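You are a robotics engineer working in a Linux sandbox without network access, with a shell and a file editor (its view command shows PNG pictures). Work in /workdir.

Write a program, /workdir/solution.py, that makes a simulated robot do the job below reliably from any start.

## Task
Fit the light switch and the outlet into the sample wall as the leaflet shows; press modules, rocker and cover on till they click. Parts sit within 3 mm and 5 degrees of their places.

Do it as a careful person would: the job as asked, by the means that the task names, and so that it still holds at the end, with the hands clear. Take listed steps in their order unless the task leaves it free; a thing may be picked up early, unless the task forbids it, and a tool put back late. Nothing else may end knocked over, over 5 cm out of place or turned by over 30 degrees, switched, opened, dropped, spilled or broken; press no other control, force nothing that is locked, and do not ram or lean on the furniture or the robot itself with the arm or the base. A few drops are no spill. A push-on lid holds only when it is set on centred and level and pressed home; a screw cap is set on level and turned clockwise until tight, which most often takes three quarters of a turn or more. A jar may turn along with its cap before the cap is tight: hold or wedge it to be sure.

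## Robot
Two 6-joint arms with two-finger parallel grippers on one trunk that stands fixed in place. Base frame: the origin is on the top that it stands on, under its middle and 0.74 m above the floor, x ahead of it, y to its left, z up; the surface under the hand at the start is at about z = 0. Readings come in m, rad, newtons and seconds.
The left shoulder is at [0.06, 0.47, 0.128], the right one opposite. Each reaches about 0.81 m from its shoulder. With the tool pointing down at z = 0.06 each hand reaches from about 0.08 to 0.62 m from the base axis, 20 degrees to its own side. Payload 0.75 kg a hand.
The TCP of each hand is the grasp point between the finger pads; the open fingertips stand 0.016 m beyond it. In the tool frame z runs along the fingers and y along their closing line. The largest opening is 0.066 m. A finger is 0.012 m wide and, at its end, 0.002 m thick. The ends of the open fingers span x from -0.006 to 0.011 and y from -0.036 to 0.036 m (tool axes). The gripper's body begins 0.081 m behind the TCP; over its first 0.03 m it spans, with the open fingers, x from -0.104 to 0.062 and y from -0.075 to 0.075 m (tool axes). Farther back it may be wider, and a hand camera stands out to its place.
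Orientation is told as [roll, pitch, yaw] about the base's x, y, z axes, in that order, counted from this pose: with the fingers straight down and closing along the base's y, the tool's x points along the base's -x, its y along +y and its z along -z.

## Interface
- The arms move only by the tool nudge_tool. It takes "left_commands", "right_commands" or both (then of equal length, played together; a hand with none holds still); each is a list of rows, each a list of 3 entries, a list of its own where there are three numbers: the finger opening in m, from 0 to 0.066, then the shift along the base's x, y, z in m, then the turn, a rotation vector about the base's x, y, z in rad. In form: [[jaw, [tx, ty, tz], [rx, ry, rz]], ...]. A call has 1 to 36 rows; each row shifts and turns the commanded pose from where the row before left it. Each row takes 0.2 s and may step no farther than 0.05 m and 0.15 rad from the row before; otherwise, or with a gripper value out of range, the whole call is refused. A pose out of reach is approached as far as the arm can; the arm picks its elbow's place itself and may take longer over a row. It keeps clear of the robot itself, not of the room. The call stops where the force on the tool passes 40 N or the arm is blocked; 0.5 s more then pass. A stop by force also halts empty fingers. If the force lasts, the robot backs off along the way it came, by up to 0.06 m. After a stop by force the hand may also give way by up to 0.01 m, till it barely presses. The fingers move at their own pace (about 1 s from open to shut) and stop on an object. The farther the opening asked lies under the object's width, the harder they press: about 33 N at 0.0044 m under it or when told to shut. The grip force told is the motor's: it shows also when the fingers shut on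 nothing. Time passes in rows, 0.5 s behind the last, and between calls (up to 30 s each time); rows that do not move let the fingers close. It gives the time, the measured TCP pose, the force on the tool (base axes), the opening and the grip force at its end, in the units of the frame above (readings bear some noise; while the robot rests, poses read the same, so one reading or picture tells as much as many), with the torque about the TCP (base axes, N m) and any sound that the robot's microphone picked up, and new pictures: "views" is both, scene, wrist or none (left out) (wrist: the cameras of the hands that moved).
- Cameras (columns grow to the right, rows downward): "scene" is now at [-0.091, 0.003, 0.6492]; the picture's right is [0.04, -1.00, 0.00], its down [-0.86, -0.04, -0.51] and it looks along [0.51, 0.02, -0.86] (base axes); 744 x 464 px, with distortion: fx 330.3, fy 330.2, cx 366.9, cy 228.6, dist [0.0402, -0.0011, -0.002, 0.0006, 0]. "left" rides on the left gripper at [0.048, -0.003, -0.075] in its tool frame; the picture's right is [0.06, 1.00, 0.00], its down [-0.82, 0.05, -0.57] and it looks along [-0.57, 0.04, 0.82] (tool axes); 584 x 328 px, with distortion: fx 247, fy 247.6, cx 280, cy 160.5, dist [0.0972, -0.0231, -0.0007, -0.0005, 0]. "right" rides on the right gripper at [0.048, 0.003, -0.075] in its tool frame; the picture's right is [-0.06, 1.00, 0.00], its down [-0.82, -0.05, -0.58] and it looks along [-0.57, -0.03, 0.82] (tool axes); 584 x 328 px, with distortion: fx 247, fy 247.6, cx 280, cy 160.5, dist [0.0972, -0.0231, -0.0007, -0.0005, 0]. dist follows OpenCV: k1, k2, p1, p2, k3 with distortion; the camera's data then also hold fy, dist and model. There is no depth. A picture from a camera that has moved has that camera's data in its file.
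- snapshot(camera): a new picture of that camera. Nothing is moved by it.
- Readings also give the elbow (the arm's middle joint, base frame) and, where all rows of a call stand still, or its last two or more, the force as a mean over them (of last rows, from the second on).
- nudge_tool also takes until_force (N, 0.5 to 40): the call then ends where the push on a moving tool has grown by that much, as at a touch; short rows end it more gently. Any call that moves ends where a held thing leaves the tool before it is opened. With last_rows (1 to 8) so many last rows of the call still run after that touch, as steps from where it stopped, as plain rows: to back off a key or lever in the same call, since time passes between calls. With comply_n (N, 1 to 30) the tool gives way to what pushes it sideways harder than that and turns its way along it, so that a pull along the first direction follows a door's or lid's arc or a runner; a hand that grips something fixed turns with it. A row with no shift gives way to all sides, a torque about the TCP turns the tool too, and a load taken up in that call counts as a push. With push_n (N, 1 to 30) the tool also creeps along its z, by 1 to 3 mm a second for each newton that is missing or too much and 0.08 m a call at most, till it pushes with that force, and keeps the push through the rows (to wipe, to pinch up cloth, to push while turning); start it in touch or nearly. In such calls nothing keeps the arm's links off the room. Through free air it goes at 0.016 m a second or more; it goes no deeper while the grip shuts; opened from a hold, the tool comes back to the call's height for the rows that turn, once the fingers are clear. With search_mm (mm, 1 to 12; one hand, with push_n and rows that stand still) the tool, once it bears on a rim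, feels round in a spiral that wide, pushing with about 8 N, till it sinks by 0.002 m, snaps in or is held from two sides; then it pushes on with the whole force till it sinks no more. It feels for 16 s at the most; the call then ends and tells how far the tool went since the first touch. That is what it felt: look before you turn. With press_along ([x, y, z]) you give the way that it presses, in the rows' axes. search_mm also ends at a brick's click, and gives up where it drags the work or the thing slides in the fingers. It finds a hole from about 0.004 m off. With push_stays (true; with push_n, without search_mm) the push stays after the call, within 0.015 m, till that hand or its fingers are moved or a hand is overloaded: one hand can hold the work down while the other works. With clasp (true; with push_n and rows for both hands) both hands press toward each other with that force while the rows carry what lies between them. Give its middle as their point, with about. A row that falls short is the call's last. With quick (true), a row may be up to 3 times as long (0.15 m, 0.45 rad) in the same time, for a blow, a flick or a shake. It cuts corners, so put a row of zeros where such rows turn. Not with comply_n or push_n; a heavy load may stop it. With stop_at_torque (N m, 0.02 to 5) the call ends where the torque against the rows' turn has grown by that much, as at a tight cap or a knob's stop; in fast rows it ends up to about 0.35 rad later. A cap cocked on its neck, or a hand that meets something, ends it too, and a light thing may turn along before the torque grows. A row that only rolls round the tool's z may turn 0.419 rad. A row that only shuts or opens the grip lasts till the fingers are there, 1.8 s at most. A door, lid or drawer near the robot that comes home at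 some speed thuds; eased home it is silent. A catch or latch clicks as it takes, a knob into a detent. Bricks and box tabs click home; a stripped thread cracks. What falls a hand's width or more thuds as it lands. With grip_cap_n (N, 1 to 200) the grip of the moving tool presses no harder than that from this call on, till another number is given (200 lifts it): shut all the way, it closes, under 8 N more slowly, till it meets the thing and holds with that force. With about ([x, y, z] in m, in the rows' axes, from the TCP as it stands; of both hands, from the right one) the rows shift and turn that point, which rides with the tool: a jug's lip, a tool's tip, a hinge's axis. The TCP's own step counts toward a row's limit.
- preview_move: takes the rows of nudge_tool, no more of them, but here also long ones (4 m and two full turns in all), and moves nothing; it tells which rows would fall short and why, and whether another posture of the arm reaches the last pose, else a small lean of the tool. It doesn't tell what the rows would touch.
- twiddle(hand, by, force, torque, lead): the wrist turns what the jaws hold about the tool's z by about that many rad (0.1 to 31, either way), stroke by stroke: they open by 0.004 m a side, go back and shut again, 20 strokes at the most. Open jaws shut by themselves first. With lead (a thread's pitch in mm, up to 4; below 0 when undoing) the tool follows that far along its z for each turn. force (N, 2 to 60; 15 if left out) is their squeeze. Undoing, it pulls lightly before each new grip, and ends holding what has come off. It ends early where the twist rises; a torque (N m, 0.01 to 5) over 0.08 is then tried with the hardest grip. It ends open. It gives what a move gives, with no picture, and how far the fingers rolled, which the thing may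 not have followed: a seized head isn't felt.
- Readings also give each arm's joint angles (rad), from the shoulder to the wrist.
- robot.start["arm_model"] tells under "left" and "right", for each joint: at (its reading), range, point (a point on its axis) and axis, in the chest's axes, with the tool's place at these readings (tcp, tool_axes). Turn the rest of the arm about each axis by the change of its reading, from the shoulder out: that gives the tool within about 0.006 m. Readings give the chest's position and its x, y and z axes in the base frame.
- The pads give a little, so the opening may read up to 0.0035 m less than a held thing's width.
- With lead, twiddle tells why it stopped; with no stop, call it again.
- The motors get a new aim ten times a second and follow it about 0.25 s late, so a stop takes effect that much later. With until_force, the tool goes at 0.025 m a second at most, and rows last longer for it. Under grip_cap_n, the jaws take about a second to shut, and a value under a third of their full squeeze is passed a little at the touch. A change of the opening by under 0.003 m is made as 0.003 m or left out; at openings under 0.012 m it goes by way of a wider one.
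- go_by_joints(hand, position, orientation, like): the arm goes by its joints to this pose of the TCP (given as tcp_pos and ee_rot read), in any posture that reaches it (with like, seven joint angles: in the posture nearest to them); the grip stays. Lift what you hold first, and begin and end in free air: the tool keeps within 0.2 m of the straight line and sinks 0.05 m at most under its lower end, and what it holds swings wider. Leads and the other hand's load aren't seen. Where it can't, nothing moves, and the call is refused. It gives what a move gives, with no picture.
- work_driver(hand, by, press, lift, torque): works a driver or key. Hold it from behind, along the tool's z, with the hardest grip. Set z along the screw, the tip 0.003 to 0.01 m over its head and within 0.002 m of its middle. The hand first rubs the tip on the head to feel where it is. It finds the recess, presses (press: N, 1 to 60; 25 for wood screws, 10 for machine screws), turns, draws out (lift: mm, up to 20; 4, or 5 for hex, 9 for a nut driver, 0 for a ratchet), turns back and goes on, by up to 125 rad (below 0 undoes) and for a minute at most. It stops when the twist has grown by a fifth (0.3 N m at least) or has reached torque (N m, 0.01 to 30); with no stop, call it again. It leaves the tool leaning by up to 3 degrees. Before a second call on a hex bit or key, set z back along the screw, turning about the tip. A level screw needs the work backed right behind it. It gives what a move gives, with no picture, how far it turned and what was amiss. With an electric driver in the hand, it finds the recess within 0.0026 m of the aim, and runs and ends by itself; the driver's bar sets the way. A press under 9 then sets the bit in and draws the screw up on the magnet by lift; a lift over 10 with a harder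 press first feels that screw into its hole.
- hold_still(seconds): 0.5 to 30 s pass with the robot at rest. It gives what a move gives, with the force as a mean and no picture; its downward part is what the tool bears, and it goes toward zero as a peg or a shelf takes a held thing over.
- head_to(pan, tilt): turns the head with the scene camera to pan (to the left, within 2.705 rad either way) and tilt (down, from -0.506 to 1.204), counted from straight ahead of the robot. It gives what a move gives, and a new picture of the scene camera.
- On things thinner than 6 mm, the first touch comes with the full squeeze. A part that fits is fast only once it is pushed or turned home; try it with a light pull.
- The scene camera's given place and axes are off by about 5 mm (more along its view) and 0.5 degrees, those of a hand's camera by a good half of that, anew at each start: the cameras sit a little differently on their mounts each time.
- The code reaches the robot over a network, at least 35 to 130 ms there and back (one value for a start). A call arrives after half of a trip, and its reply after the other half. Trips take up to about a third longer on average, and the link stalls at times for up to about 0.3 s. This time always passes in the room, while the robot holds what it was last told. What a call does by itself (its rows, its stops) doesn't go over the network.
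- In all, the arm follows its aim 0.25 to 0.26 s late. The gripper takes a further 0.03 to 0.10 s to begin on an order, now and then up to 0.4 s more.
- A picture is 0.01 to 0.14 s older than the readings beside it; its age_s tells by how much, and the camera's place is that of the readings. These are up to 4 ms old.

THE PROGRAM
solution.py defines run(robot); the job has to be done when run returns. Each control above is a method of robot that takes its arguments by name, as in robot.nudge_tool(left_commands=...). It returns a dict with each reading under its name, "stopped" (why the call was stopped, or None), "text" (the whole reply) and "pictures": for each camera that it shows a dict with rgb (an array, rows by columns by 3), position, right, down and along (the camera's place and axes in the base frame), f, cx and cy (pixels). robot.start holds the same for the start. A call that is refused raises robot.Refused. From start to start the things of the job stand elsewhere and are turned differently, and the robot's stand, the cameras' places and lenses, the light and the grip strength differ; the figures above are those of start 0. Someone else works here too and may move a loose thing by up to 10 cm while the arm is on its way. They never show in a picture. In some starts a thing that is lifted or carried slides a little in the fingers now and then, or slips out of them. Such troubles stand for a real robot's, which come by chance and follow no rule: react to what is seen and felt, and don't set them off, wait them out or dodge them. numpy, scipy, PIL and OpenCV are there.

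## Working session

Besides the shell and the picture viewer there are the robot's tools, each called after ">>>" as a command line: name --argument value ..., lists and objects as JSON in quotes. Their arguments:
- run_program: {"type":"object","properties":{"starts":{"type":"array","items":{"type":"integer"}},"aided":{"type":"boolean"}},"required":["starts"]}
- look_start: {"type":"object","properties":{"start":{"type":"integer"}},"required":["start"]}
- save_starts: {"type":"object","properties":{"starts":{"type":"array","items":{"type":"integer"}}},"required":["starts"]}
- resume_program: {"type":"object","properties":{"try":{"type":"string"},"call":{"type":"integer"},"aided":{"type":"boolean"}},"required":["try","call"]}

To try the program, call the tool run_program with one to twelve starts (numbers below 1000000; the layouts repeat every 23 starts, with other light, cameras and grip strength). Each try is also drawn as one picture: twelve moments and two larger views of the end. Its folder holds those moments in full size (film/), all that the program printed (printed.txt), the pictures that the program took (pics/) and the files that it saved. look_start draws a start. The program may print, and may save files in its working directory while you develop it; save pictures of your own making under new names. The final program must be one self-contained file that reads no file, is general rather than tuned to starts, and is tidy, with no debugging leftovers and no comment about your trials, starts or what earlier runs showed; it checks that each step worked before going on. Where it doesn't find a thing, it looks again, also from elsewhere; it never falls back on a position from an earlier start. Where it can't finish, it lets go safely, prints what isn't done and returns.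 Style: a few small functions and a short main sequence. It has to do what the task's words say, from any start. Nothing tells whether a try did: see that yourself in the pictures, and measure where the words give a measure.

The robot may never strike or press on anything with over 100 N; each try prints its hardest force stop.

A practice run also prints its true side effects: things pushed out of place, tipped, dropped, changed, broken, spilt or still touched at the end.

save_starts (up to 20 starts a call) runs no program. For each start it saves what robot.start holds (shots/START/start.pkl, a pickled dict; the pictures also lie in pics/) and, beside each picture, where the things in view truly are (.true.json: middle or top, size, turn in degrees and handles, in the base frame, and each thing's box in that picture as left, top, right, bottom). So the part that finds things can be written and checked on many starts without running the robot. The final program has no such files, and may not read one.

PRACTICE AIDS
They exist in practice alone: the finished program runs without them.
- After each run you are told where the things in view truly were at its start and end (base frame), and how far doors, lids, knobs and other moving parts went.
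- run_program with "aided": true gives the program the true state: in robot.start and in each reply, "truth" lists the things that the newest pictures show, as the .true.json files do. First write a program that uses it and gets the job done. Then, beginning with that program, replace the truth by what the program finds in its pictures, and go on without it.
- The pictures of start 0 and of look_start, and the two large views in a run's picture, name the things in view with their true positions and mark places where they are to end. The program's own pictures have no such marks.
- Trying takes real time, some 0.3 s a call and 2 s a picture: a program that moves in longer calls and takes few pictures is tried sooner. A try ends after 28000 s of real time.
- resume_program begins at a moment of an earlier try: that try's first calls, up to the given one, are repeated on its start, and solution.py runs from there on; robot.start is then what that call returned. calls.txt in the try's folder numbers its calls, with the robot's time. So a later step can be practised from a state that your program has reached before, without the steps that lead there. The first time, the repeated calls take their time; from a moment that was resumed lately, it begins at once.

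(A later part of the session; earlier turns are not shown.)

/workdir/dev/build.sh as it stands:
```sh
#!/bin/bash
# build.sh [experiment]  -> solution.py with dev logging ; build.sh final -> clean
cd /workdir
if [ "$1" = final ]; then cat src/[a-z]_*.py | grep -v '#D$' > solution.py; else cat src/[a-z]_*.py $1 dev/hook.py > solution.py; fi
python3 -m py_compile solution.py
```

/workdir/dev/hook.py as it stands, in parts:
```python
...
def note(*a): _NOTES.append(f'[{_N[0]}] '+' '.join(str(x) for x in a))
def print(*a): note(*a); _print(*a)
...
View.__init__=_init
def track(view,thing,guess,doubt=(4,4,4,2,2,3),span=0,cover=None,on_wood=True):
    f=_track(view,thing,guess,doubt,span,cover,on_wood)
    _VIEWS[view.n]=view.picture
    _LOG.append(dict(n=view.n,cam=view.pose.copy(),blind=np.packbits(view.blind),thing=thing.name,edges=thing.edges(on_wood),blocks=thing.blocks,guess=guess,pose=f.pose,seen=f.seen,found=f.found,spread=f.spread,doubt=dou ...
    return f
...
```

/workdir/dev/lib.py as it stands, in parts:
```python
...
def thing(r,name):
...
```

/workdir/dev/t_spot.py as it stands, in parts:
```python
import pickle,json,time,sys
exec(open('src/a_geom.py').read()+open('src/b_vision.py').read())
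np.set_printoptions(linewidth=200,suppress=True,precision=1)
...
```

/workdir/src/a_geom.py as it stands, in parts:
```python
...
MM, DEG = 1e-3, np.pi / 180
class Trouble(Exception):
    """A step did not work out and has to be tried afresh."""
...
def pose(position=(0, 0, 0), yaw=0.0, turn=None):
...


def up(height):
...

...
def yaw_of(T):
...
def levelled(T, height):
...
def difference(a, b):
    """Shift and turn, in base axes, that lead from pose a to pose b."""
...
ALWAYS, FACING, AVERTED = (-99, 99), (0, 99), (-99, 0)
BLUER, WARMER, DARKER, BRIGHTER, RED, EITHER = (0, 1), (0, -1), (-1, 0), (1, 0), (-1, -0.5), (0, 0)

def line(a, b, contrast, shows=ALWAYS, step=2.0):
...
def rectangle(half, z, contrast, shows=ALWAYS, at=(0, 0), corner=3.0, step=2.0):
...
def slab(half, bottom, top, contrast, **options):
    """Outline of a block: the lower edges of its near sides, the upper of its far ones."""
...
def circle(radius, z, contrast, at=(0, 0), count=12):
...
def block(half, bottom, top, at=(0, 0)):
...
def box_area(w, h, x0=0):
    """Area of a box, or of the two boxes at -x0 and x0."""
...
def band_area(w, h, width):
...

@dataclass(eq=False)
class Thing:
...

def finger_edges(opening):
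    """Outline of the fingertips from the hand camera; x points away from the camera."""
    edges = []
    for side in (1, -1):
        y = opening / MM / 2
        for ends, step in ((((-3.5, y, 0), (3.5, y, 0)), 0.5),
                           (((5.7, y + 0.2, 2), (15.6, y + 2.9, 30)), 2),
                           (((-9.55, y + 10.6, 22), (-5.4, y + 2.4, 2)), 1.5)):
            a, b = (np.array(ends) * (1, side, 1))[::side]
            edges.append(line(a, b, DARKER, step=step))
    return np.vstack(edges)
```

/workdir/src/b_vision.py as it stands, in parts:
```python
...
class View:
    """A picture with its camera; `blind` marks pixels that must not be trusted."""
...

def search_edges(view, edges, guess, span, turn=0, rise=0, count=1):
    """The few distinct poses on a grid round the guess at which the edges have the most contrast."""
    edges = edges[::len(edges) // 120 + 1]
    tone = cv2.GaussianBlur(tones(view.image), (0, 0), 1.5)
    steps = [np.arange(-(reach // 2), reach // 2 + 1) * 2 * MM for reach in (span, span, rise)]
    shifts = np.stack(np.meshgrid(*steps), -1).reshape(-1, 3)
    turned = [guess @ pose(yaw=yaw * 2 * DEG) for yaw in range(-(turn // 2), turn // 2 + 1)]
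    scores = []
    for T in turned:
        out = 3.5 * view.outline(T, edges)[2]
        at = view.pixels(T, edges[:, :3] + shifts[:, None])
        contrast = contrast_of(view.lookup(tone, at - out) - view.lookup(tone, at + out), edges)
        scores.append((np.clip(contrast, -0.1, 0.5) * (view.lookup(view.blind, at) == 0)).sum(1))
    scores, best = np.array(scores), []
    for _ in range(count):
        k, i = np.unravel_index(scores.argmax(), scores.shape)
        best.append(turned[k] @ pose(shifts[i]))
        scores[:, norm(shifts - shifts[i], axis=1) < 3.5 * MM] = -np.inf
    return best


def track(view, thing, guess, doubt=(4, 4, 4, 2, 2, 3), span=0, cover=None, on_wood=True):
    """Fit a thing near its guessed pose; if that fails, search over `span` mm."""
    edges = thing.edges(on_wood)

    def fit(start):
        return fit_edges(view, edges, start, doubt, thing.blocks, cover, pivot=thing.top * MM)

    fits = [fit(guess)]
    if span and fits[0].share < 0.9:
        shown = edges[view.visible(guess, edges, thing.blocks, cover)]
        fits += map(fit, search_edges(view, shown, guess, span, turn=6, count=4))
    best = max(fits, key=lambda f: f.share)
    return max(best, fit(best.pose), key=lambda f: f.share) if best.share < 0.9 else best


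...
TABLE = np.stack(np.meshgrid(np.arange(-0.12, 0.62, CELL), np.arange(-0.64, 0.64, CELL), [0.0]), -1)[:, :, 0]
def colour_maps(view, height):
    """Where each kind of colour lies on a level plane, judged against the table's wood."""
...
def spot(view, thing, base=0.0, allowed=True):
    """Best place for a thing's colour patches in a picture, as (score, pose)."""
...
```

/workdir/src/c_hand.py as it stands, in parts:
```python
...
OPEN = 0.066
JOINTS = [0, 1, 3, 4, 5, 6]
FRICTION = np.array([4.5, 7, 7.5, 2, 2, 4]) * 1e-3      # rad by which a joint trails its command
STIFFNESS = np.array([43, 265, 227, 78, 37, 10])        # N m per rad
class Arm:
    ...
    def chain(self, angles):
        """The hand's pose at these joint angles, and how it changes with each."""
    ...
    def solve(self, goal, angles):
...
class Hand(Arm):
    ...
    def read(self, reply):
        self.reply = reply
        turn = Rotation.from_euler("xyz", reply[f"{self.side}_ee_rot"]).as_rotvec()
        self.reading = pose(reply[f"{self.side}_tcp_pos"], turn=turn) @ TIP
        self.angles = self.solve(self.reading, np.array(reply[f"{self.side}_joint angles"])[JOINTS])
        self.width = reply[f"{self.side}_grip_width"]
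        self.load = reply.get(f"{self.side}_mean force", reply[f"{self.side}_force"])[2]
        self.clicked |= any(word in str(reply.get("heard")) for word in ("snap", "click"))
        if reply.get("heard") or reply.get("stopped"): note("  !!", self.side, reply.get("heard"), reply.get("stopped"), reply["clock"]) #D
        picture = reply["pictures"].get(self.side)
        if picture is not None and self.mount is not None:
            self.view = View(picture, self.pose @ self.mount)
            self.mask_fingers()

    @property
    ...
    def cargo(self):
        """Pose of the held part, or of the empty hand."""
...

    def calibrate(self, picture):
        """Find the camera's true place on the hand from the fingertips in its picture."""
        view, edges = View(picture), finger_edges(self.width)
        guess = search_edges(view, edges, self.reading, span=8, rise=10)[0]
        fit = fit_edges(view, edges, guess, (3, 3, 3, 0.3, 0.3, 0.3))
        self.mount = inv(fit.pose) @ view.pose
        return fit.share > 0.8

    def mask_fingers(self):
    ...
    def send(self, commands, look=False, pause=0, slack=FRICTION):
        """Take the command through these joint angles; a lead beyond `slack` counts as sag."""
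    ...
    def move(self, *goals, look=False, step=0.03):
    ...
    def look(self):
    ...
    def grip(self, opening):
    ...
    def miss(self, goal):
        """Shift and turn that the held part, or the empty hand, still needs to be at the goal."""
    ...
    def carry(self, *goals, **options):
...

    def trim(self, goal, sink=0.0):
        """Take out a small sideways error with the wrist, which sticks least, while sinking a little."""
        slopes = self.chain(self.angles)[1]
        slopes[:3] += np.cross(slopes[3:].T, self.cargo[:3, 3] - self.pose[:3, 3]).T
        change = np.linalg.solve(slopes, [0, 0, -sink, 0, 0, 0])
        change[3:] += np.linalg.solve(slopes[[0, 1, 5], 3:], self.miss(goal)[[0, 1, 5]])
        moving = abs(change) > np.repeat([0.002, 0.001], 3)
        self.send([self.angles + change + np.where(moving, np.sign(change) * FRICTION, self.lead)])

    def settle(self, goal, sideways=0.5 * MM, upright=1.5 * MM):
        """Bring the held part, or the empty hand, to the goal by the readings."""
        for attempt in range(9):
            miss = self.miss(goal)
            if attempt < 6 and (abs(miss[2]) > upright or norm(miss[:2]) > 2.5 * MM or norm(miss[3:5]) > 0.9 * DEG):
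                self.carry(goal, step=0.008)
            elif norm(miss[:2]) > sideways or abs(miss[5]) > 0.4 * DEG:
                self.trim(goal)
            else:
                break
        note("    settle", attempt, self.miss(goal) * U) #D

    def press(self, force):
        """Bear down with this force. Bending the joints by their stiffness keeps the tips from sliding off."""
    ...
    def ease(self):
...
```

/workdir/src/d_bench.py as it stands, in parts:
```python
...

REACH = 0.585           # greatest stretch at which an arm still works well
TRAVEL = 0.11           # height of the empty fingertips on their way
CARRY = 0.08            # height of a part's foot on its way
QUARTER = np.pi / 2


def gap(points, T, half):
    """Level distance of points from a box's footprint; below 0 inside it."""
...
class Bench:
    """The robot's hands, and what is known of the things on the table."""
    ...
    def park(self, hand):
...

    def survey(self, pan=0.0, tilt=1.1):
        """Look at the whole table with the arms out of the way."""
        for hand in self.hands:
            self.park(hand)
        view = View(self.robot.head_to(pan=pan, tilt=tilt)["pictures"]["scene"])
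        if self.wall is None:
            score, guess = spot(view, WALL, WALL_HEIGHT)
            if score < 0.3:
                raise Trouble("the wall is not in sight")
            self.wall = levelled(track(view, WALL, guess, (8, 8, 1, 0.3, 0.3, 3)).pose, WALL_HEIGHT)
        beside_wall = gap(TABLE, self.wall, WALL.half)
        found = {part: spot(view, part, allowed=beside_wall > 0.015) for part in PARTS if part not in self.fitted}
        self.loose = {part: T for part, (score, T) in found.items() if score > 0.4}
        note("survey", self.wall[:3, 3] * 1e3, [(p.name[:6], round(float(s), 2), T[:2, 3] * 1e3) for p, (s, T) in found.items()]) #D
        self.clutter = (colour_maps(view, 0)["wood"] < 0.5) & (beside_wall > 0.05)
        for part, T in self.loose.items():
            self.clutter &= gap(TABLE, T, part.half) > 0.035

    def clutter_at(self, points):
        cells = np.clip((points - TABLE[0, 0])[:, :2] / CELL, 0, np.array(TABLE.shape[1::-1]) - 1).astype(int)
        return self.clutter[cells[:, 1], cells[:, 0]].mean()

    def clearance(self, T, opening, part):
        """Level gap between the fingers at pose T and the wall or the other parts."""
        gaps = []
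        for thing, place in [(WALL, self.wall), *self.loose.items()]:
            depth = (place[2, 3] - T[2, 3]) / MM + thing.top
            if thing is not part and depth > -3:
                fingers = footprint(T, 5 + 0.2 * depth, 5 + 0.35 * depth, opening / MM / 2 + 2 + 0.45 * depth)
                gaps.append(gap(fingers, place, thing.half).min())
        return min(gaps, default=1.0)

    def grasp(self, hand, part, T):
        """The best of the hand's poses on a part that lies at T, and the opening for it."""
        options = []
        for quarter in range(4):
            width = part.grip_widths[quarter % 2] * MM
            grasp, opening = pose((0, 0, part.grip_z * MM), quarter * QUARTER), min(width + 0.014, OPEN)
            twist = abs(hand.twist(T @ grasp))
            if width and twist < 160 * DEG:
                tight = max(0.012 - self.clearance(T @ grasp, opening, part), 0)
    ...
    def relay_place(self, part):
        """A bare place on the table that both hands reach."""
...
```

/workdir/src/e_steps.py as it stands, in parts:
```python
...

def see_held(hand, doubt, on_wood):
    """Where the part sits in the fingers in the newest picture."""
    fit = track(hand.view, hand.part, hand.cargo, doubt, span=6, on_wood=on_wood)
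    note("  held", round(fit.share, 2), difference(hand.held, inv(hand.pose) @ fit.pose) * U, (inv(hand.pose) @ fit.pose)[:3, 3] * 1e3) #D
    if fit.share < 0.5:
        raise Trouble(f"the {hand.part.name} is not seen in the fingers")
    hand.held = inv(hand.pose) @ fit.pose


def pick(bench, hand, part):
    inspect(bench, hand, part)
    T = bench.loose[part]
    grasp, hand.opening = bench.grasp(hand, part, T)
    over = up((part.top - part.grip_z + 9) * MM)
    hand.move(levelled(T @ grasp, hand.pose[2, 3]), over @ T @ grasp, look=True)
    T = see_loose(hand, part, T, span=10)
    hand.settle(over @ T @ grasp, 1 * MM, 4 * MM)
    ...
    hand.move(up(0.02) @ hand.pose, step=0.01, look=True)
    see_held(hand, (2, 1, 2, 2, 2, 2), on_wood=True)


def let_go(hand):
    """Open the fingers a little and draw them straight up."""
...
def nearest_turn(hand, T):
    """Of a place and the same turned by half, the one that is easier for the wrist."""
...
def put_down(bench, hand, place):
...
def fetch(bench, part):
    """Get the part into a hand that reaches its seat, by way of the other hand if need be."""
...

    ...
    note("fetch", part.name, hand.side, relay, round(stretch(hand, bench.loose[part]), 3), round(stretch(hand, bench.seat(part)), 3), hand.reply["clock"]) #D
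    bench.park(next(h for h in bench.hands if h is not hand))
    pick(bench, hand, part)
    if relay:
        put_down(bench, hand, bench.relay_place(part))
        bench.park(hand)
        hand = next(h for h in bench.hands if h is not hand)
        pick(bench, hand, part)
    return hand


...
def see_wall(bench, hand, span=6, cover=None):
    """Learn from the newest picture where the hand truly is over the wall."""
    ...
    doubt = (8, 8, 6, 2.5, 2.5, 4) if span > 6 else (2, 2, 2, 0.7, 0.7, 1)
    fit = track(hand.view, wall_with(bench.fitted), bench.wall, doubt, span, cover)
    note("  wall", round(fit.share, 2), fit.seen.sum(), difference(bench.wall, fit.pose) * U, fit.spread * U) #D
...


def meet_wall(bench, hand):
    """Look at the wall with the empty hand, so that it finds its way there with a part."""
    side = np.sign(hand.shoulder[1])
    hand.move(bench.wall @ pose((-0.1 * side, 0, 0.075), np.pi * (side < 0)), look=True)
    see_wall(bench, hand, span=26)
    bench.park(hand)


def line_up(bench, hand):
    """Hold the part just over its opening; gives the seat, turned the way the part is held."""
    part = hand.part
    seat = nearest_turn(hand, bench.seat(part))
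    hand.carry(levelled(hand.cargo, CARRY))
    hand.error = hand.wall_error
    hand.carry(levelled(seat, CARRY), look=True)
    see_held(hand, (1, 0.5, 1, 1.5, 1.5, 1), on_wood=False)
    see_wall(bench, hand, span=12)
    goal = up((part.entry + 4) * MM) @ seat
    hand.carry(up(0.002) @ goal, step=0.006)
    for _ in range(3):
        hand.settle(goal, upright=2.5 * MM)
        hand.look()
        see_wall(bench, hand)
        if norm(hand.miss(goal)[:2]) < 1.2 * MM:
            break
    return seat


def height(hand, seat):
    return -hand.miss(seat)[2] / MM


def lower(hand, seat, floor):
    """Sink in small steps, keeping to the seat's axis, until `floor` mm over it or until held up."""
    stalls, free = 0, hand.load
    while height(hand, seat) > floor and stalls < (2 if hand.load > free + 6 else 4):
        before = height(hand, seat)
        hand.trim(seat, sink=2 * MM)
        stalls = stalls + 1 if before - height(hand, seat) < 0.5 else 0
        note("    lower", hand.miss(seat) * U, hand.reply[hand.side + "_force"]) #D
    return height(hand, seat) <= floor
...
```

View /workdir/dev/a.png

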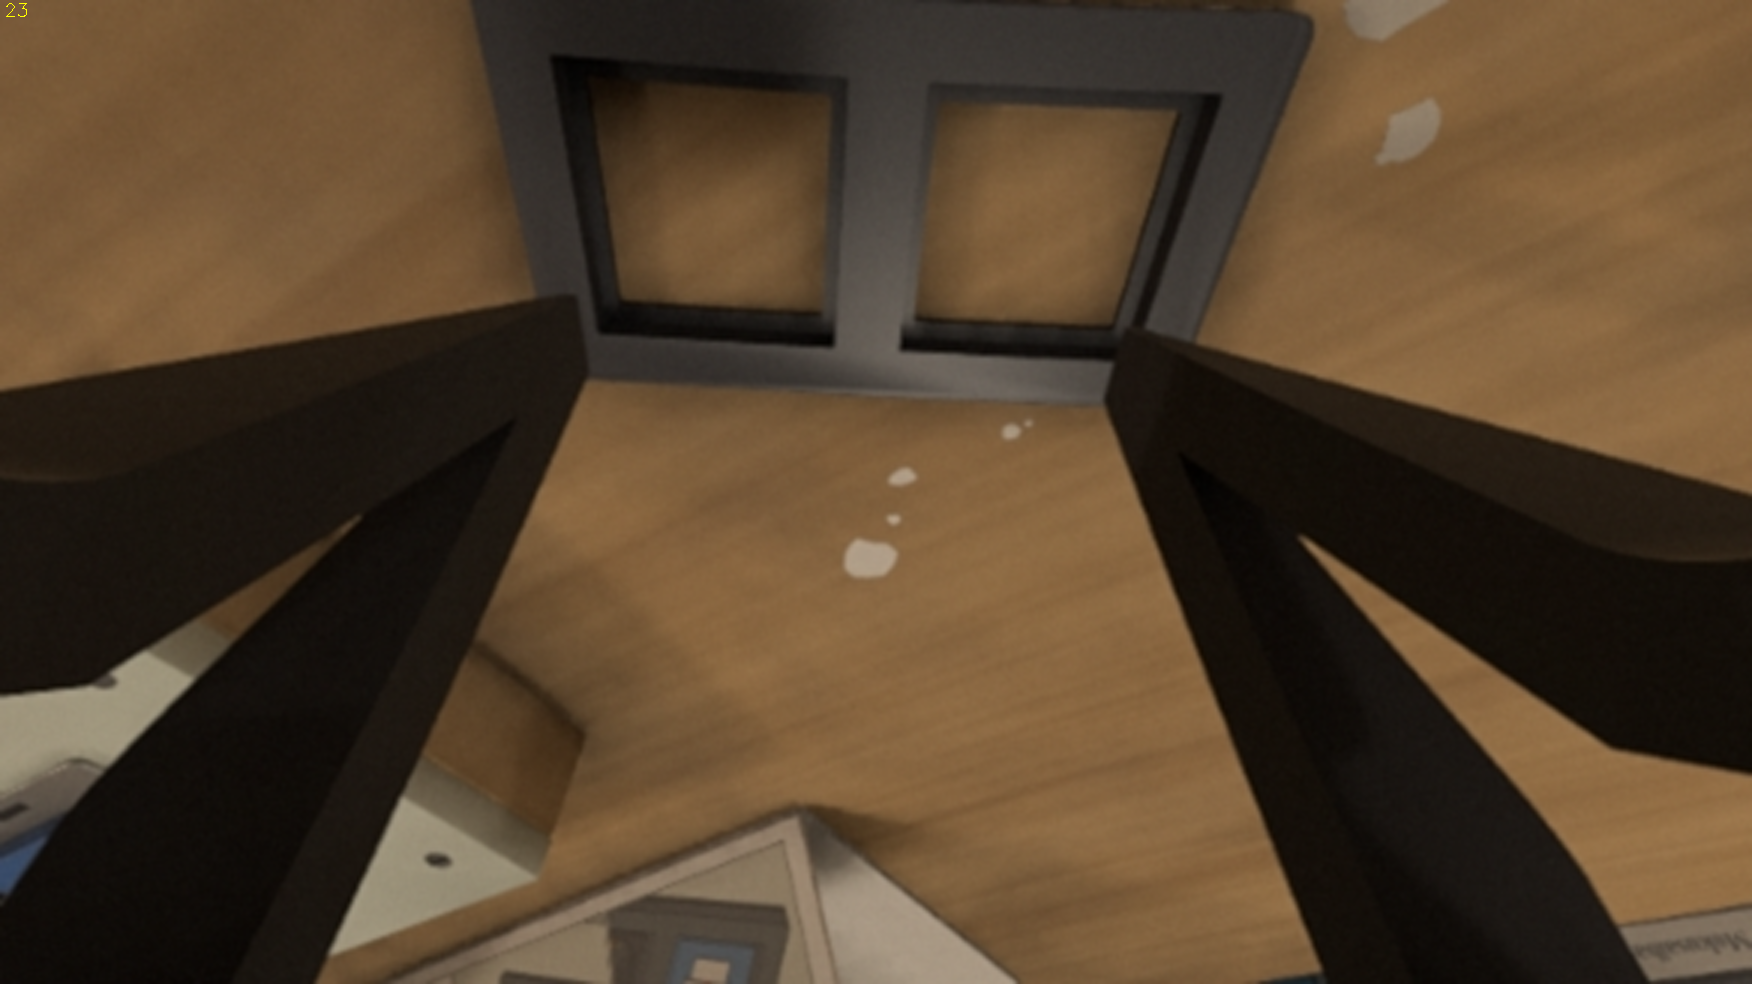

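```bash
cd /workdir && cp -r src /tmp/src_013 && python3 - <<'E'
p='src/a_geom.py'; s=open(p).read()
a=s.index('@dataclass(eq=False)'); b=s.index('def finger_edges')
s=s[:a]+'''def ring(outer, inner, bottom, top):
    """Blocks round a square well."""
    bars = [((outer[0], (outer[1] - inner) / 2), (0, side * (outer[1] + inner) / 2)) for side in (1, -1)]
    bars += [(((outer[0] - inner) / 2, outer[1]), (side * (outer[0] + inner) / 2, 0)) for side in (1, -1)]
    return [block(half, bottom, top, at) for half, at in bars]


@dataclass(eq=False)
class Thing:
    """Its x runs along the wall's long side when it is fitted; z = 0 is its foot."""
    name: str
    half: tuple             # half length and width
    top: float              # height
    rim: list               # edges against the background, with their contrast on wood
    marks: list             # edges within it
    blocks: list            # its body
    patches: list           # (colour, area) as seen from above
    foot: list = ()         # more rim edges, which vanish once it is fitted
    key: list = ()          # edges that tell its x from its y
    grip_z: float = 0       # height of the fingertips on it
    grip_widths: tuple = ()  # width between the fingers along its y and its x, 0 if unfit
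    seat: tuple = ()        # place of its foot on the wall
    entry: float = 0        # height over the seat at which it enters the opening
    press_at: tuple = ()    # opening and height of the fingertips that press it home

    def edges(self, on_wood=True):
        rim = np.vstack([*self.rim, *self.foot])
        rim[:, 8:] *= on_wood
        return np.vstack([rim, *self.marks, *self.key])


WALL_HEIGHT = 0.0525
BAYS = ((-35.5, 0), (35.5, 0))
LETTERING = (
    [line((x + s * 0.95, -58 - s * 2.5, 0), (x + s * 0.95, -58 + s * 2.5, 0), DARKER, step=1.6)
     for x in (-38.65, -32.95, -18.25, -12.25, 21.8, 27.5, 33.15, 38.65, 46.25, 56.75) for s in (-1, 1)]
    + [line((x + 3, -53.6, 0), (x - 3, -53.6, 0), DARKER, step=1.2) for x in (-32.9, 33.1, 48.7, 56.7)])
SLOTS = [rectangle((6, 1.4), 27.7, DARKER, at=(0, y), corner=0.5) for y in (-30.1, 30.1)]
PLATE = block((35, 35), 26.5, 27.7)
MODULE = dict(half=(35, 35), top=36, rim=[slab((35, 35), 27, 27.7, BLUER, corner=4)],
              grip_z=28.7, grip_widths=(46, 48), entry=26, press_at=(55, 27.7))

WALL = Thing(
    "wall", (120, 75), 0,
    rim=[slab((119.8, 74.9), -12.5, 0, BLUER, step=4)],
    marks=[*[rectangle((26.4, 23.4), 0, RED, at=bay, corner=5) for bay in BAYS], *LETTERING,
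           *[circle(3.8, 0, DARKER, (x, y)) for x in (-103.1, 103.1) for y in (-50, 50)]],
    blocks=[block((120, 75), -WALL_HEIGHT / MM, 0)],
    patches=[("pale", band_area(68, 30, 42)), ("red", box_area(22, 16, 35.5)), ("wood", band_area(126, 81, 10))])
SWITCH = Thing(
    "switch module", **MODULE, seat=(-35.5, 0, -26.3),
    marks=[slab((23.9, 23), 27.7, 34.6, BLUER)], key=[rectangle((11.1, 14.1), 36, WARMER, corner=2), *SLOTS],
    blocks=[PLATE, block((24, 23), 0, 35)],
    patches=[("blue", band_area(14, 14, 8)), ("neutral", band_area(25, 25, 7)), ("wood", band_area(40, 40, 8))])
OUTLET = Thing(
    "outlet module", **MODULE, seat=(35.5, 0, -26.3),
    marks=[slab((24, 23), 27.7, 35.1, DARKER)],
    key=[*[circle(3.5, 19.8, BRASS, (x, 0), 16) for x in (-9.5, 9.5)], *SLOTS],
    blocks=[*ring((35, 35), 23, 26.5, 27.7), *ring((24, 23), 17.5, 0, 35)],
    patches=[("dark", box_area(21, 21)), ("neutral", band_area(25, 25, 7)), ("wood", band_area(40, 40, 8))])
FRAME = Thing(
    "frame", (76, 40.5), 10.5,
    rim=[slab((76, 40.4), 0, 10.2, BLUER, corner=5, step=3)],
    foot=[rectangle(half, z, WARMER, shows, at=bay) for bay in BAYS for half, z, shows in
          (((24.5, 23.5), 0, AVERTED), ((24.5, 23.5), 2.1, FACING), ((27.9, 27.9), 10.5, (0.65, 99)))],
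    marks=[rectangle((27.9, 27.9), 10.5, DARKER, (-99, 0.2), at=bay) for bay in BAYS],
    blocks=[block((76, 6.25), 0, 10.5, (0, y)) for y in (-34.25, 34.25)]
    + [block((w, 40.5), 0, 10.5, (x, 0)) for x, w in ((-69.75, 6.25), (0, 7.5), (69.75, 6.25))],
    patches=[("neutral", band_area(65, 30, 9)), ("neutral", box_area(6, 28)), ("wood", box_area(18, 18, 35.5)),
             ("wood", band_area(84, 48, 8))],
    grip_z=4, grip_widths=(0, 15), seat=(0, 0, 1.4), entry=7.5, press_at=(0, 10.5))
ROCKER = Thing(
    "rocker", (27.5, 27.5), 11,
    rim=[rectangle((27.5, 27.5), 11, BLUER, AVERTED)], foot=[rectangle((27, 27), 0, BLUER, FACING)],
    marks=[rectangle((27.5, 27.5), 11, BRIGHTER, (0.4, 99))],
    key=[rectangle((15, 0.8), 11, RED, corner=0.5)], blocks=[block((27.5, 27.5), 0, 11)],
    patches=[("pale", box_area(15, 15)), ("pale", band_area(17, 17, 8)), ("wood", band_area(33, 33, 8))],
    grip_z=5, grip_widths=(55, 55), seat=(-35.5, 0, 4), entry=7.9, press_at=(20, 11))
COVER = Thing(
    "cover", (27.5, 27.5), 20,
    rim=[rectangle((27.5, 27.5), 20, BLUER, AVERTED)], foot=[rectangle((27.3, 27.3), 10.8, BLUER, FACING)],
    marks=[rectangle((27.5, 27.5), 20, BRIGHTER, (0.4, 99)), circle(19.1, 20, DARKER, count=40)],
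    key=[circle(2.5, 2, DARKER, (x, 0), 10) for x in (-9.5, 9.5)],
    blocks=[*ring((27.5, 27.5), 18.5, 11, 20), block((17, 17), 0, 1)],
    patches=[("grey", box_area(12, 12)), ("pale", band_area(19, 19, 7)), ("wood", band_area(33, 33, 8))],
    grip_z=15, grip_widths=(55, 55), seat=(35.5, 0, -5.5), entry=17.4, press_at=(44, 20))
PARTS = (SWITCH, OUTLET, FRAME, ROCKER, COVER)


def wall_with(parts):
    """The wall with these parts in their seats, as one thing."""
    marks, blocks = list(WALL.marks), list(WALL.blocks)
    for part in parts:
        covered = FRAME in parts and part in (SWITCH, OUTLET)
        edges = np.vstack(part.key) if covered else replace(part, foot=()).edges(on_wood=False)
        marks.append(edges + np.r_[part.seat, np.zeros(7)] * MM)
        blocks += [corners + np.array(part.seat) * MM for corners in part.blocks]
    return replace(WALL, marks=marks, blocks=blocks)


'''+s[b:]
s=s.replace("BLUER, WARMER, DARKER, BRIGHTER, RED, EITHER = (0, 1), (0, -1), (-1, 0), (1, 0), (-1, -0.5), (0, 0)",
"BLUER, WARMER, DARKER, BRIGHTER, RED, BRASS = (0, 1), (0, -1), (-1, 0), (1, 0), (-1, -0.5), (0.5, -0.5)")
s=s.replace("PLATE = block((35, 35), 26.5, 27.7)\n","").replace("blocks=[PLATE, block","blocks=[block((35, 35), 26.5, 27.7), block")
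open(p,'w').write(s)

p='src/b_vision.py'; s=open(p).read()
s=s.replace('''def track(view, thing, guess, doubt=(4, 4, 4, 2, 2, 3), span=0, cover=None, on_wood=True):
    """Fit a thing near its guessed pose; if that fails, search over `span` mm."""''','''def track(view, thing, guess, doubt=(4, 4, 4, 2, 2, 3), span=0, rise=0, turn=6, cover=None, on_wood=True):
    """Fit a thing near its guessed pose; if that fails, search over `span` and `rise` mm and `turn` degrees."""''')
s=s.replace("search_edges(view, shown, guess, span, turn=6, count=4)","search_edges(view, shown, guess, span, rise, turn, count=4)")
s=s.replace("def search_edges(view, edges, guess, span, turn=0, rise=0, count=1):","def search_edges(view, edges, guess, span, rise, turn=0, count=1):")
s=s.replace("        fits += map(fit, search_edges(view, shown, guess, span, rise, turn, count=4))","        fits += map(fit, search_edges(view, shown, guess, span, rise, turn, count=4) if len(shown) else [])")
open(p,'w').write(s)

p='dev/hook.py'; s=open(p).read()
s=s.replace("span=0,cover=None,on_wood=True):\n    f=_track(view,thing,guess,doubt,span,cover,on_wood)","span=0,rise=0,turn=6,cover=None,on_wood=True):\n    f=_track(view,thing,guess,doubt,span,rise,turn,cover,on_wood)")
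open(p,'w').write(s)

p='src/c_hand.py'; s=open(p).read()
a=s.index('    def trim(self'); b=s.index('    def settle(')
s=s[:a]+'''    def trim(self, goal, sink=0.0):
        """Take out a small error with the wrist and sink with the shoulder; the other joints stay put."""
        slopes = self.chain(self.angles)[1]
        slopes[:3] += np.cross(slopes[3:].T, self.cargo[:3, 3] - self.pose[:3, 3]).T
        x, y, _, _, _, yaw = self.miss(goal)
        change = np.zeros(6)
        change[FINE] = np.linalg.solve(slopes[[0, 1, 2, 5]][:, FINE], [x, y, -sink, yaw])
        way = np.sign(change) * (abs(change) > 0.001)
        idle = self.lead if sink else np.clip(self.lead, -FRICTION / 3, FRICTION / 3)
        lead = np.where(way, change + way * np.maximum(FRICTION, way * self.lead), idle)
        self.send([self.angles + lead], slack=np.inf if sink else FRICTION)

'''+s[b:]
s=s.replace("JOINTS = [0, 1, 3, 4, 5, 6]\n","JOINTS = [0, 1, 3, 4, 5, 6]                             # the joints that move\nFINE = [1, 3, 4, 5]                                     # of these, the shoulder and the wrist\n")
s=s.replace('''        picture = reply["pictures"].get(self.side)
        if picture is not None and self.mount is not None:
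            self.view = View(picture, self.pose @ self.mount)
            self.mask_fingers()
''','''        if self.side in reply["pictures"] and self.mount is not None:
            self.view = View(reply["pictures"][self.side], self.pose @ self.mount)
            self.mask_fingers()
''')
s=s.replace('''    def calibrate(self, picture):
        """Find the camera's true place on the hand from the fingertips in its picture."""
        view, edges = View(picture), finger_edges(self.width)''','''    def calibrate(self):
        """Find the camera's true place on the hand from the fingertips in its newest picture."""
        view, edges = View(self.reply["pictures"][self.side]), finger_edges(self.width)''')
s=s.replace("        self.mount = inv(fit.pose) @ view.pose\n","        self.mount = inv(fit.pose) @ view.pose\n        note('calibrate', self.side, fit.share) #D\n")
s=s.replace('''            elif norm(miss[:2]) > sideways or abs(miss[5]) > 0.4 * DEG:''','''            elif norm(miss[:2]) > sideways or abs(miss[5]) > 0.3 * DEG:''')
open(p,'w').write(s)

p='src/d_bench.py'; s=open(p).read()
s=s.replace("REACH = 0.585 ","REACH = 0.588 ").replace("CARRY = 0.08            #","CARRY = 0.09            #")
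a=s.index('    def survey('); b=s.index('    def clutter_at')
s=s[:a]+'''    def survey(self, pan=0.0, tilt=1.1):
        """Look at the whole table with the arms out of the way."""
        for hand in self.hands:
            self.park(hand)
        view = View(self.robot.head_to(pan=pan, tilt=tilt)["pictures"]["scene"])
        if self.wall is None:
            score, guess = spot(view, WALL, WALL_HEIGHT)
            if score < 0.3:
                return
            self.wall = levelled(track(view, WALL, guess, (8, 8, 1, 0.3, 0.3, 3)).pose, WALL_HEIGHT)
        self.loose = {}
        self.spot_parts(view)
        self.clutter = (colour_maps(view, 0)["wood"] < 0.5) & (gap(TABLE, self.wall, WALL.half) > 0.05)
        for part, T in self.loose.items():
            self.clutter &= gap(TABLE, T, part.half) > 0.035

    def spot_parts(self, view):
        """Note the missing parts that this picture shows on the table."""
        beside_wall = gap(TABLE, self.wall, WALL.half) > 0.015
        for part in PARTS:
            if part not in self.fitted and part not in self.loose:
                score, T = spot(view, part, allowed=beside_wall)
                note("spot", part.name, round(float(score), 2), T is not None and T[:2, 3] * 1e3) #D
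                if score > 0.4:
                    self.loose[part] = T

    def seek(self, part):
        """Look for a part with the head, turned several ways, and then from above with each hand."""
        for pan in PANS:
            if part not in self.loose:
                self.survey(pan)
        for hand in self.hands:
            for x, y in LOOKOUTS:
                if part not in self.loose:
                    self.make_way(hand)
                    hand.move(pose((x, y * np.sign(hand.shoulder[1]), 0.2)), look=True)
                    self.spot_parts(hand.view)
        if part not in self.loose:
            raise Trouble(f"the {part.name} is not in sight")

'''+s[b:]
s=s.replace('''    def survey(self''','''    def other(self, hand):
        return self.hands[1 - self.hands.index(hand)]

    def make_way(self, hand):
        self.park(self.other(hand))

    def survey(self''')
s=s.replace("QUARTER = np.pi / 2\n","QUARTER = np.pi / 2\nPANS = (0.0, 0.6, -0.6)\nLOOKOUTS = ((0.32, 0.08), (0.17, 0.15), (0.3, 0.3))     # of the left hand; the right one's are opposite\n")
open(p,'w').write(s)
E
python3 - <<'E'
p='/workdir/src/e_steps.py'; s=open(p).read()
a=s.index('def see_held'); b=s.index('def pick')
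s=s[:a]+'''def see_held(hand, on_wood=False):
    """Where the part sits in the fingers in the newest picture; it may have slid."""
    fits = []
    for lean in (0, 8, -8):
        guess = hand.pose @ pose(turn=(0, lean * DEG, 0)) @ hand.held
        fits.append(track(hand.view, hand.part, guess, (1.5, 1.5, 2, 2, 2, 1.5), 4, 8, 2, on_wood=on_wood))
        if fits[-1].share > 0.7:
            break
    fit = max(fits, key=lambda f: f.share)
    note("  held", round(fit.share, 2), difference(hand.held, inv(hand.pose) @ fit.pose) * U, (inv(hand.pose) @ fit.pose)[:3, 3] * 1e3) #D
    if fit.share < 0.5:
        raise Trouble(f"the {hand.part.name} is not seen in the fingers")
    hand.held = inv(hand.pose) @ fit.pose


'''+s[b:]
s=s.replace("see_held(hand, (2, 1, 2, 2, 2, 2), on_wood=True)","see_held(hand, on_wood=True)")
s=s.replace('''    bench.park(next(h for h in bench.hands if h is not hand))
    pick(bench, hand, part)''','''    pick(bench, hand, part)''').replace('''        bench.park(hand)
        hand = next(h for h in bench.hands if h is not hand)
''','''        hand = bench.other(hand)
''').replace('''def pick(bench, hand, part):
''','''def pick(bench, hand, part):
    bench.make_way(hand)
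''')
s=s.replace("fit = track(hand.view, wall_with(bench.fitted), bench.wall, doubt, span, cover)","fit = track(hand.view, wall_with(bench.fitted), bench.wall, doubt, span, cover=cover)")
s=s[:s.index('def meet_wall')]+'''def meet_wall(bench, hand):
    """Look at the wall with the empty hand, so that it finds its way there with a part."""
    side = np.sign(hand.shoulder[1])
    bench.make_way(hand)
    hand.move(bench.wall @ pose((-0.1 * side, 0, 0.075), np.pi * (side < 0)), look=True)
    see_wall(bench, hand, span=26)


def height(hand, seat):
    return -hand.miss(seat)[2] / MM


def line_up(bench, hand, goal):
    """Bring the held part to the goal over the wall, going by the pictures."""
    for _ in range(4):
        hand.settle(goal, upright=2 * MM)
        hand.look()
        see_held(hand)
        see_wall(bench, hand)
        note("    off", hand.miss(goal) * U) #D
        if norm(hand.miss(goal)[:2]) < 1.2 * MM and abs(height(hand, goal)) < 3:
            break
    hand.settle(goal, 0.4 * MM, 4 * MM)


def lower(hand, seat, floor):
    """Sink in small steps, keeping to the seat's axis, until `floor` mm over it or until held up."""
    stalls = 0
    while height(hand, seat) > floor and stalls < (2 if hand.load > 8 else 6):
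        before = height(hand, seat)
        hand.trim(seat, sink=2 * MM)
        stalls = stalls + 1 if before - height(hand, seat) < 0.5 else 0
        note("    lower", hand.miss(seat) * U, hand.reply[hand.side + "_force"]) #D


def insert(bench, hand):
    """Set the held part into its opening; where it catches on the rim, try a little to the side."""
    part = hand.part
    seat = nearest_turn(hand, bench.seat(part))
    hand.carry(levelled(hand.cargo, CARRY))
    hand.error = hand.wall_error
    hand.carry(levelled(seat, CARRY), look=True)
    see_held(hand)
    see_wall(bench, hand, span=12)
    hand.carry(up((part.entry + 6) * MM) @ seat, step=0.006)
    for x, y in ((0, 0), (0, 0), (0, 1), (0, -1), (1, 0), (-1, 0)):
        aim = seat @ pose((x * 0.8 * MM, y * 0.8 * MM, 0))
        line_up(bench, hand, up((part.entry + 4) * MM) @ aim)
        hand.clicked = False
        lower(hand, aim, part.entry - 4)
        if part.entry > 10 and height(hand, aim) < part.entry - 3:
            hand.carry(up(0.002 if part is not COVER else 0.008) @ seat, step=0.005)
            note("    down", hand.miss(seat) * U) #D
        if height(hand, aim) < part.entry - 3:
            lower(hand, seat, 0)
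        if height(hand, aim) < min(part.entry - 3, 5.5):
            return seat
        note("CAUGHT", part.name, hand.miss(seat) * U) #D
        hand.ease()
        hand.carry(up((part.entry + 4) * MM) @ aim, step=0.006)
    raise Trouble(f"the {part.name} does not go into its opening")


def press_home(hand, limit=35):
    """Press ever harder until it clicks."""
    for force in range(10, limit + 1, 5):
        hand.press(force)
    hand.ease()


def check(bench, hand, part, seat):
    """From above, see how far off its seat the part is."""
    hand.opening = OPEN
    hand.move(levelled(hand.pose, WALL_HEIGHT + 0.05), look=True)
    see_wall(bench, hand, span=8, cover=(part, seat))
    fit = track(hand.view, replace(part, foot=()), seat, span=6, rise=6, on_wood=False)
    note("  check", part.name, round(fit.share, 2), difference(seat, fit.pose) * U, fit.spread * U) #D
    return fit


def fit_part(bench, part):
    bench.seek(part)
    hand = fetch(bench, part)
    seat = insert(bench, hand)
    if part in (SWITCH, OUTLET):
        press_home(hand)
    else:
        hand.ease()
    let_go(hand)
    check(bench, hand, part, seat)
    if part is not FRAME and not hand.clicked:
        hand.opening = part.press_at[0] * MM
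        top = levelled(pose(seat[:3, 3], yaw_of(hand.pose)), seat[2, 3] + part.press_at[1] * MM)
        hand.settle(up(0.009) @ top, 1 * MM, 2.5 * MM)
        lower(hand, top, -3)
        press_home(hand)
        let_go(hand)
        check(bench, hand, part, seat)
    bench.fitted.append(part)
    del bench.loose[part]
    note("FITTED", part.name, hand.clicked) #D


def clear_hands(bench):
    """Put down what is still held, and forget where the parts lay."""
    for hand in bench.hands:
        if hand.part and hand.width > 0.008:
            put_down(bench, hand, bench.relay_place(hand.part))
        elif hand.part:
            note("DROPPED", hand.part.name, hand.cargo[:3, 3] * 1e3) #D
            hand.part = None
            hand.opening = OPEN
            hand.look() #D
            _VIEWS[hand.view.n] = hand.view.picture #D
        hand.grip(OPEN)
    bench.loose = {}


def run(robot):
    bench = Bench(robot)
    for hand in bench.hands:
        hand.calibrate()
    bench.survey()
    for hand in bench.hands:
        meet_wall(bench, hand)
    for part in PARTS:
        for attempt in range(4):
            try:
                fit_part(bench, part)
                break
            except Trouble as trouble:
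                print("TROUBLE", trouble)
                clear_hands(bench)
        else:
            break
    for hand in bench.hands:
        bench.park(hand)
    print([p.name for p in bench.fitted])
'''
open(p,'w').write(s)
E
dev/build.sh; cat dev/t_spot.py
```

```text
import pickle,json,time,sys
exec(open('src/a_geom.py').read()+open('src/b_vision.py').read())
np.set_printoptions(linewidth=200,suppress=True,precision=1)
names={'switch module':SWITCH,'outlet module':OUTLET,'double frame':FRAME,'switch rocker':ROCKER,'outlet cover':COVER}
walls={}
for i in range(40):
    r=pickle.load(open(f'shots/{i}/start.pkl','rb')); v=View(r['pictures']['scene']); t0=time.time()
    s,W=spot(v,WALL,0.05); f=track(v,WALL,W,(8,8,1,.3,.3,3)); W=f.pose; walls[i]=W
    o=f'{i:2d} wall {s:.2f} {f.share:.2f} {W[:2,3]*1e3} {yaw_of(W)/DEG+90:4.1f}'
    for t in json.load(open(f'shots/{i}/pics/000_scene.true.json'))['things']:
        if t['name'] in names:
            th=names[t['name']]; s,T=spot(v,th)
            o+=f" | {th.name[:3]} {s:.2f} {norm(T[:2,3]-t['centre'][:2])*1e3:3.0f} {wrap(yaw_of(T)/DEG-t['yaw'],180 if th is FRAME else 90):3.0f}"
    m=''
    for h in ('left','right'):
        p=r['pictures'][h]; hv=View(p); T=pose(r[h+'_tcp_pos'],turn=Rotation.from_euler('xyz',r[h+'_ee_rot']).as_rotvec())@pose((-0.0045,0,-0.0153))
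        E=finger_edges(0.066); g=search_edges(hv,E,T,8,rise=10); f=fit_edges(hv,E,g,(3,3,3,.3,.3,.3)); m+=f' {f.share:.2f}'
    print(o,m,f'{time.time()-t0:.1f}s')
pickle.dump(walls,open('dev/walls.pkl','wb'))
```

>>> run_program --starts '[0,1,2,3,4,5]'

```text
start 0: the program ran to its end; ended at 143 s after 78 calls; force stops 0; side effects: none; picture: runs/014_start0/film.png
truly, at the start (base frame, m): double frame middle [0.261, 0.357, 0.005], turned 56.0 degrees; switch module middle [0.146, -0.022, 0.018], turned 29.0 degrees; outlet module middle [0.285, -0.143, 0.018], turned -24.0 degrees; switch rocker middle [0.232, -0.34, 0.005], turned 104.0 degrees; outlet cover middle [0.117, -0.182, 0.01], turned 71.0 degrees; switch and outlet leaflet middle [0.566, 0.011, 0.133], turned -86.0 degrees; new cartridge middle [0.25, -0.54, 0.032], turned -90.0 degrees
truly, at the end (base frame, m): double frame middle [0.261, 0.357, 0.005], turned 56.0 degrees; switch module middle [0.3, 0.086, 0.044], turned 90.0 degrees; outlet module middle [0.285, -0.143, 0.018], turned -24.0 degrees; switch rocker middle [0.232, -0.34, 0.005], turned 104.0 degrees; outlet cover middle [0.117, -0.182, 0.01], turned 71.0 degrees; new cartridge middle [0.25, -0.54, 0.032], turned -90.0 degrees
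TROUBLE the outlet module is not where it was seen
TROUBLE the outlet module is not where it was seen
TROUBLE the outlet module is not where it was seen
TROUBLE the outlet module is not where it was seen
['switch module']

start 1: the program ran to its end; ended at 863 s after 810 calls; force stops 0; side effects: none; picture: runs/014_start1/film.png
truly, at the start (base frame, m): double frame middle [0.043, 0.188, 0.005], turned -143.0 degrees; switch module middle [0.338, 0.203, 0.018], turned -140.0 degrees; outlet module middle [0.3, -0.301, 0.018], turned 10.0 degrees; switch rocker middle [0.192, -0.261, 0.005], turned 109.0 degrees; outlet cover middle [0.407, -0.367, 0.01], turned -48.0 degrees; switch and outlet leaflet middle [0.565, -0.036, 0.133], turned -91.0 degrees
truly, at the end (base frame, m): double frame middle [0.3, -0.05, 0.059], turned -90.0 degrees; switch rocker middle [0.3, -0.014, 0.062], turned 90.0 degrees; outlet cover middle [0.3, -0.085, 0.057], turned 89.0 degrees; new cartridge middle [0.25, -0.64, 0.032], turned -90.0 degrees
TROUBLE the outlet module is not where it was seen
TROUBLE the rocker does not go into its opening
TROUBLE the rocker does not go into its opening
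TROUBLE the rocker does not go into its opening
['switch module', 'outlet module', 'frame', 'rocker', 'cover']

start 2: the program ran to its end; ended at 114 s after 43 calls; force stops 0; side effects: none; picture: runs/014_start2/film.png
truly, at the start (base frame, m): double frame middle [0.305, 0.329, 0.005], turned 8.0 degrees; switch module middle [0.194, 0.081, 0.018], turned -105.0 degrees; outlet module middle [0.428, -0.154, 0.018], turned -72.0 degrees; switch rocker middle [0.14, -0.288, 0.005], turned -109.0 degrees; outlet cover middle [0.02, -0.211, 0.01], turned -9.0 degrees; switch and outlet leaflet middle [0.526, 0.167, 0.133], turned -96.0 degrees; new cartridge middle [0.25, -0.54, 0.032], turned -90.0 degrees
truly, at the end (base frame, m): double frame middle [0.305, 0.329, 0.005], turned 8.0 degrees; switch module middle [0.159, -0.006, 0.018], turned 92.0 degrees; outlet module middle [0.428, -0.154, 0.018], turned -72.0 degrees; switch rocker middle [0.14, -0.288, 0.005], turned -109.0 degrees; outlet cover middle [0.02, -0.211, 0.01], turned -9.0 degrees; new cartridge middle [0.25, -0.54, 0.032], turned -90.0 degrees; switch and outlet leaflet middle [0.526, 0.167, 0.133], turned -96.0 degrees
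TROUBLE the switch module is not seen in the fingers
TROUBLE the switch module is not where it was seen
TROUBLE the switch module is not where it was seen
TROUBLE the switch module is not where it was seen
[]

start 3: the program ran to its end; ended at 105 s after 26 calls; force stops 0; side effects: none; picture: runs/014_start3/film.png
truly, at the start (base frame, m): double frame middle [0.176, 0.195, 0.005], turned -101.0 degrees; switch module middle [0.37, 0.192, 0.018], turned 101.0 degrees; outlet module middle [0.421, -0.283, 0.018], turned 162.0 degrees; switch rocker middle [0.126, -0.052, 0.005], turned 97.0 degrees; outlet cover middle [0.368, -0.384, 0.01], turned 56.0 degrees; switch and outlet leaflet middle [0.56, 0.031, 0.133], turned -94.0 degrees
truly, at the end (base frame, m): double frame middle [0.176, 0.195, 0.005], turned -101.0 degrees; switch module middle [0.37, 0.192, 0.018], turned 101.0 degrees; outlet module middle [0.421, -0.283, 0.018], turned 162.0 degrees; switch rocker middle [0.126, -0.052, 0.005], turned 97.0 degrees; outlet cover middle [0.368, -0.384, 0.01], turned 56.0 degrees; new cartridge middle [0.25, -0.64, 0.032], turned -90.0 degrees
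TROUBLE the switch module is not where it was seen
TROUBLE the switch module is not where it was seen
TROUBLE the switch module is not where it was seen
TROUBLE the switch module is not where it was seen
[]

start 4: the program ran to its end; ended at 323 s after 231 calls; force stops 0; side effects: none; picture: runs/014_start4/film.png
truly, at the start (base frame, m): double frame middle [0.158, 0.16, 0.005], turned 109.0 degrees; switch module middle [0.338, 0.197, 0.018], turned 73.0 degrees; outlet module middle [0.273, -0.273, 0.018], turned -98.0 degrees; switch rocker middle [0.094, -0.193, 0.005], turned 151.0 degrees; outlet cover middle [0.277, -0.426, 0.01], turned 149.0 degrees; switch and outlet leaflet middle [0.544, -0.102, 0.133], turned -97.0 degrees; new cartridge middle [0.25, -0.64, 0.032], turned -90.0 degrees
truly, at the end (base frame, m): double frame middle [0.3, -0.05, 0.059], turned -90.0 degrees; switch rocker middle [0.3, -0.014, 0.062], turned 90.0 degrees; outlet cover middle [0.3, -0.085, 0.057], turned -90.0 degrees; new cartridge middle [0.25, -0.64, 0.032], turned -90.0 degrees; switch and outlet leaflet middle [0.544, -0.102, 0.133], turned -97.0 degrees
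['switch module', 'outlet module', 'frame', 'rocker', 'cover']

start 5: the program ran to its end; ended at 561 s after 425 calls; force stops 0; side effects: none; picture: runs/014_start5/film.png
truly, at the start (base frame, m): double frame middle [0.287, 0.42, 0.005], turned -1.0 degrees; switch module middle [0.167, 0.042, 0.018], turned 84.0 degrees; outlet module middle [0.39, -0.223, 0.018], turned -123.0 degrees; switch rocker middle [0.101, -0.135, 0.005], turned -98.0 degrees; outlet cover middle [0.266, -0.222, 0.01], turned 87.0 degrees; switch and outlet leaflet middle [0.532, 0.136, 0.133], turned -101.0 degrees; new cartridge middle [0.25, -0.49, 0.032], turned -90.0 degrees
truly, at the end (base frame, m): double frame middle [0.3, 0.1, 0.059], turned -90.0 degrees; switch rocker middle [0.3, 0.136, 0.062], turned -90.0 degrees; outlet cover middle [0.3, 0.065, 0.057], turned 91.0 degrees; new cartridge middle [0.25, -0.49, 0.032], turned -90.0 degrees; switch and outlet leaflet middle [0.532, 0.136, 0.133], turned -101.0 degrees; mixer tap leaflet middle [0.559, -0.7, 0.133], turned -90.0 degrees
TROUBLE the wall is not seen from the hand
['switch module', 'outlet module', 'frame', 'rocker', 'cover']
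```

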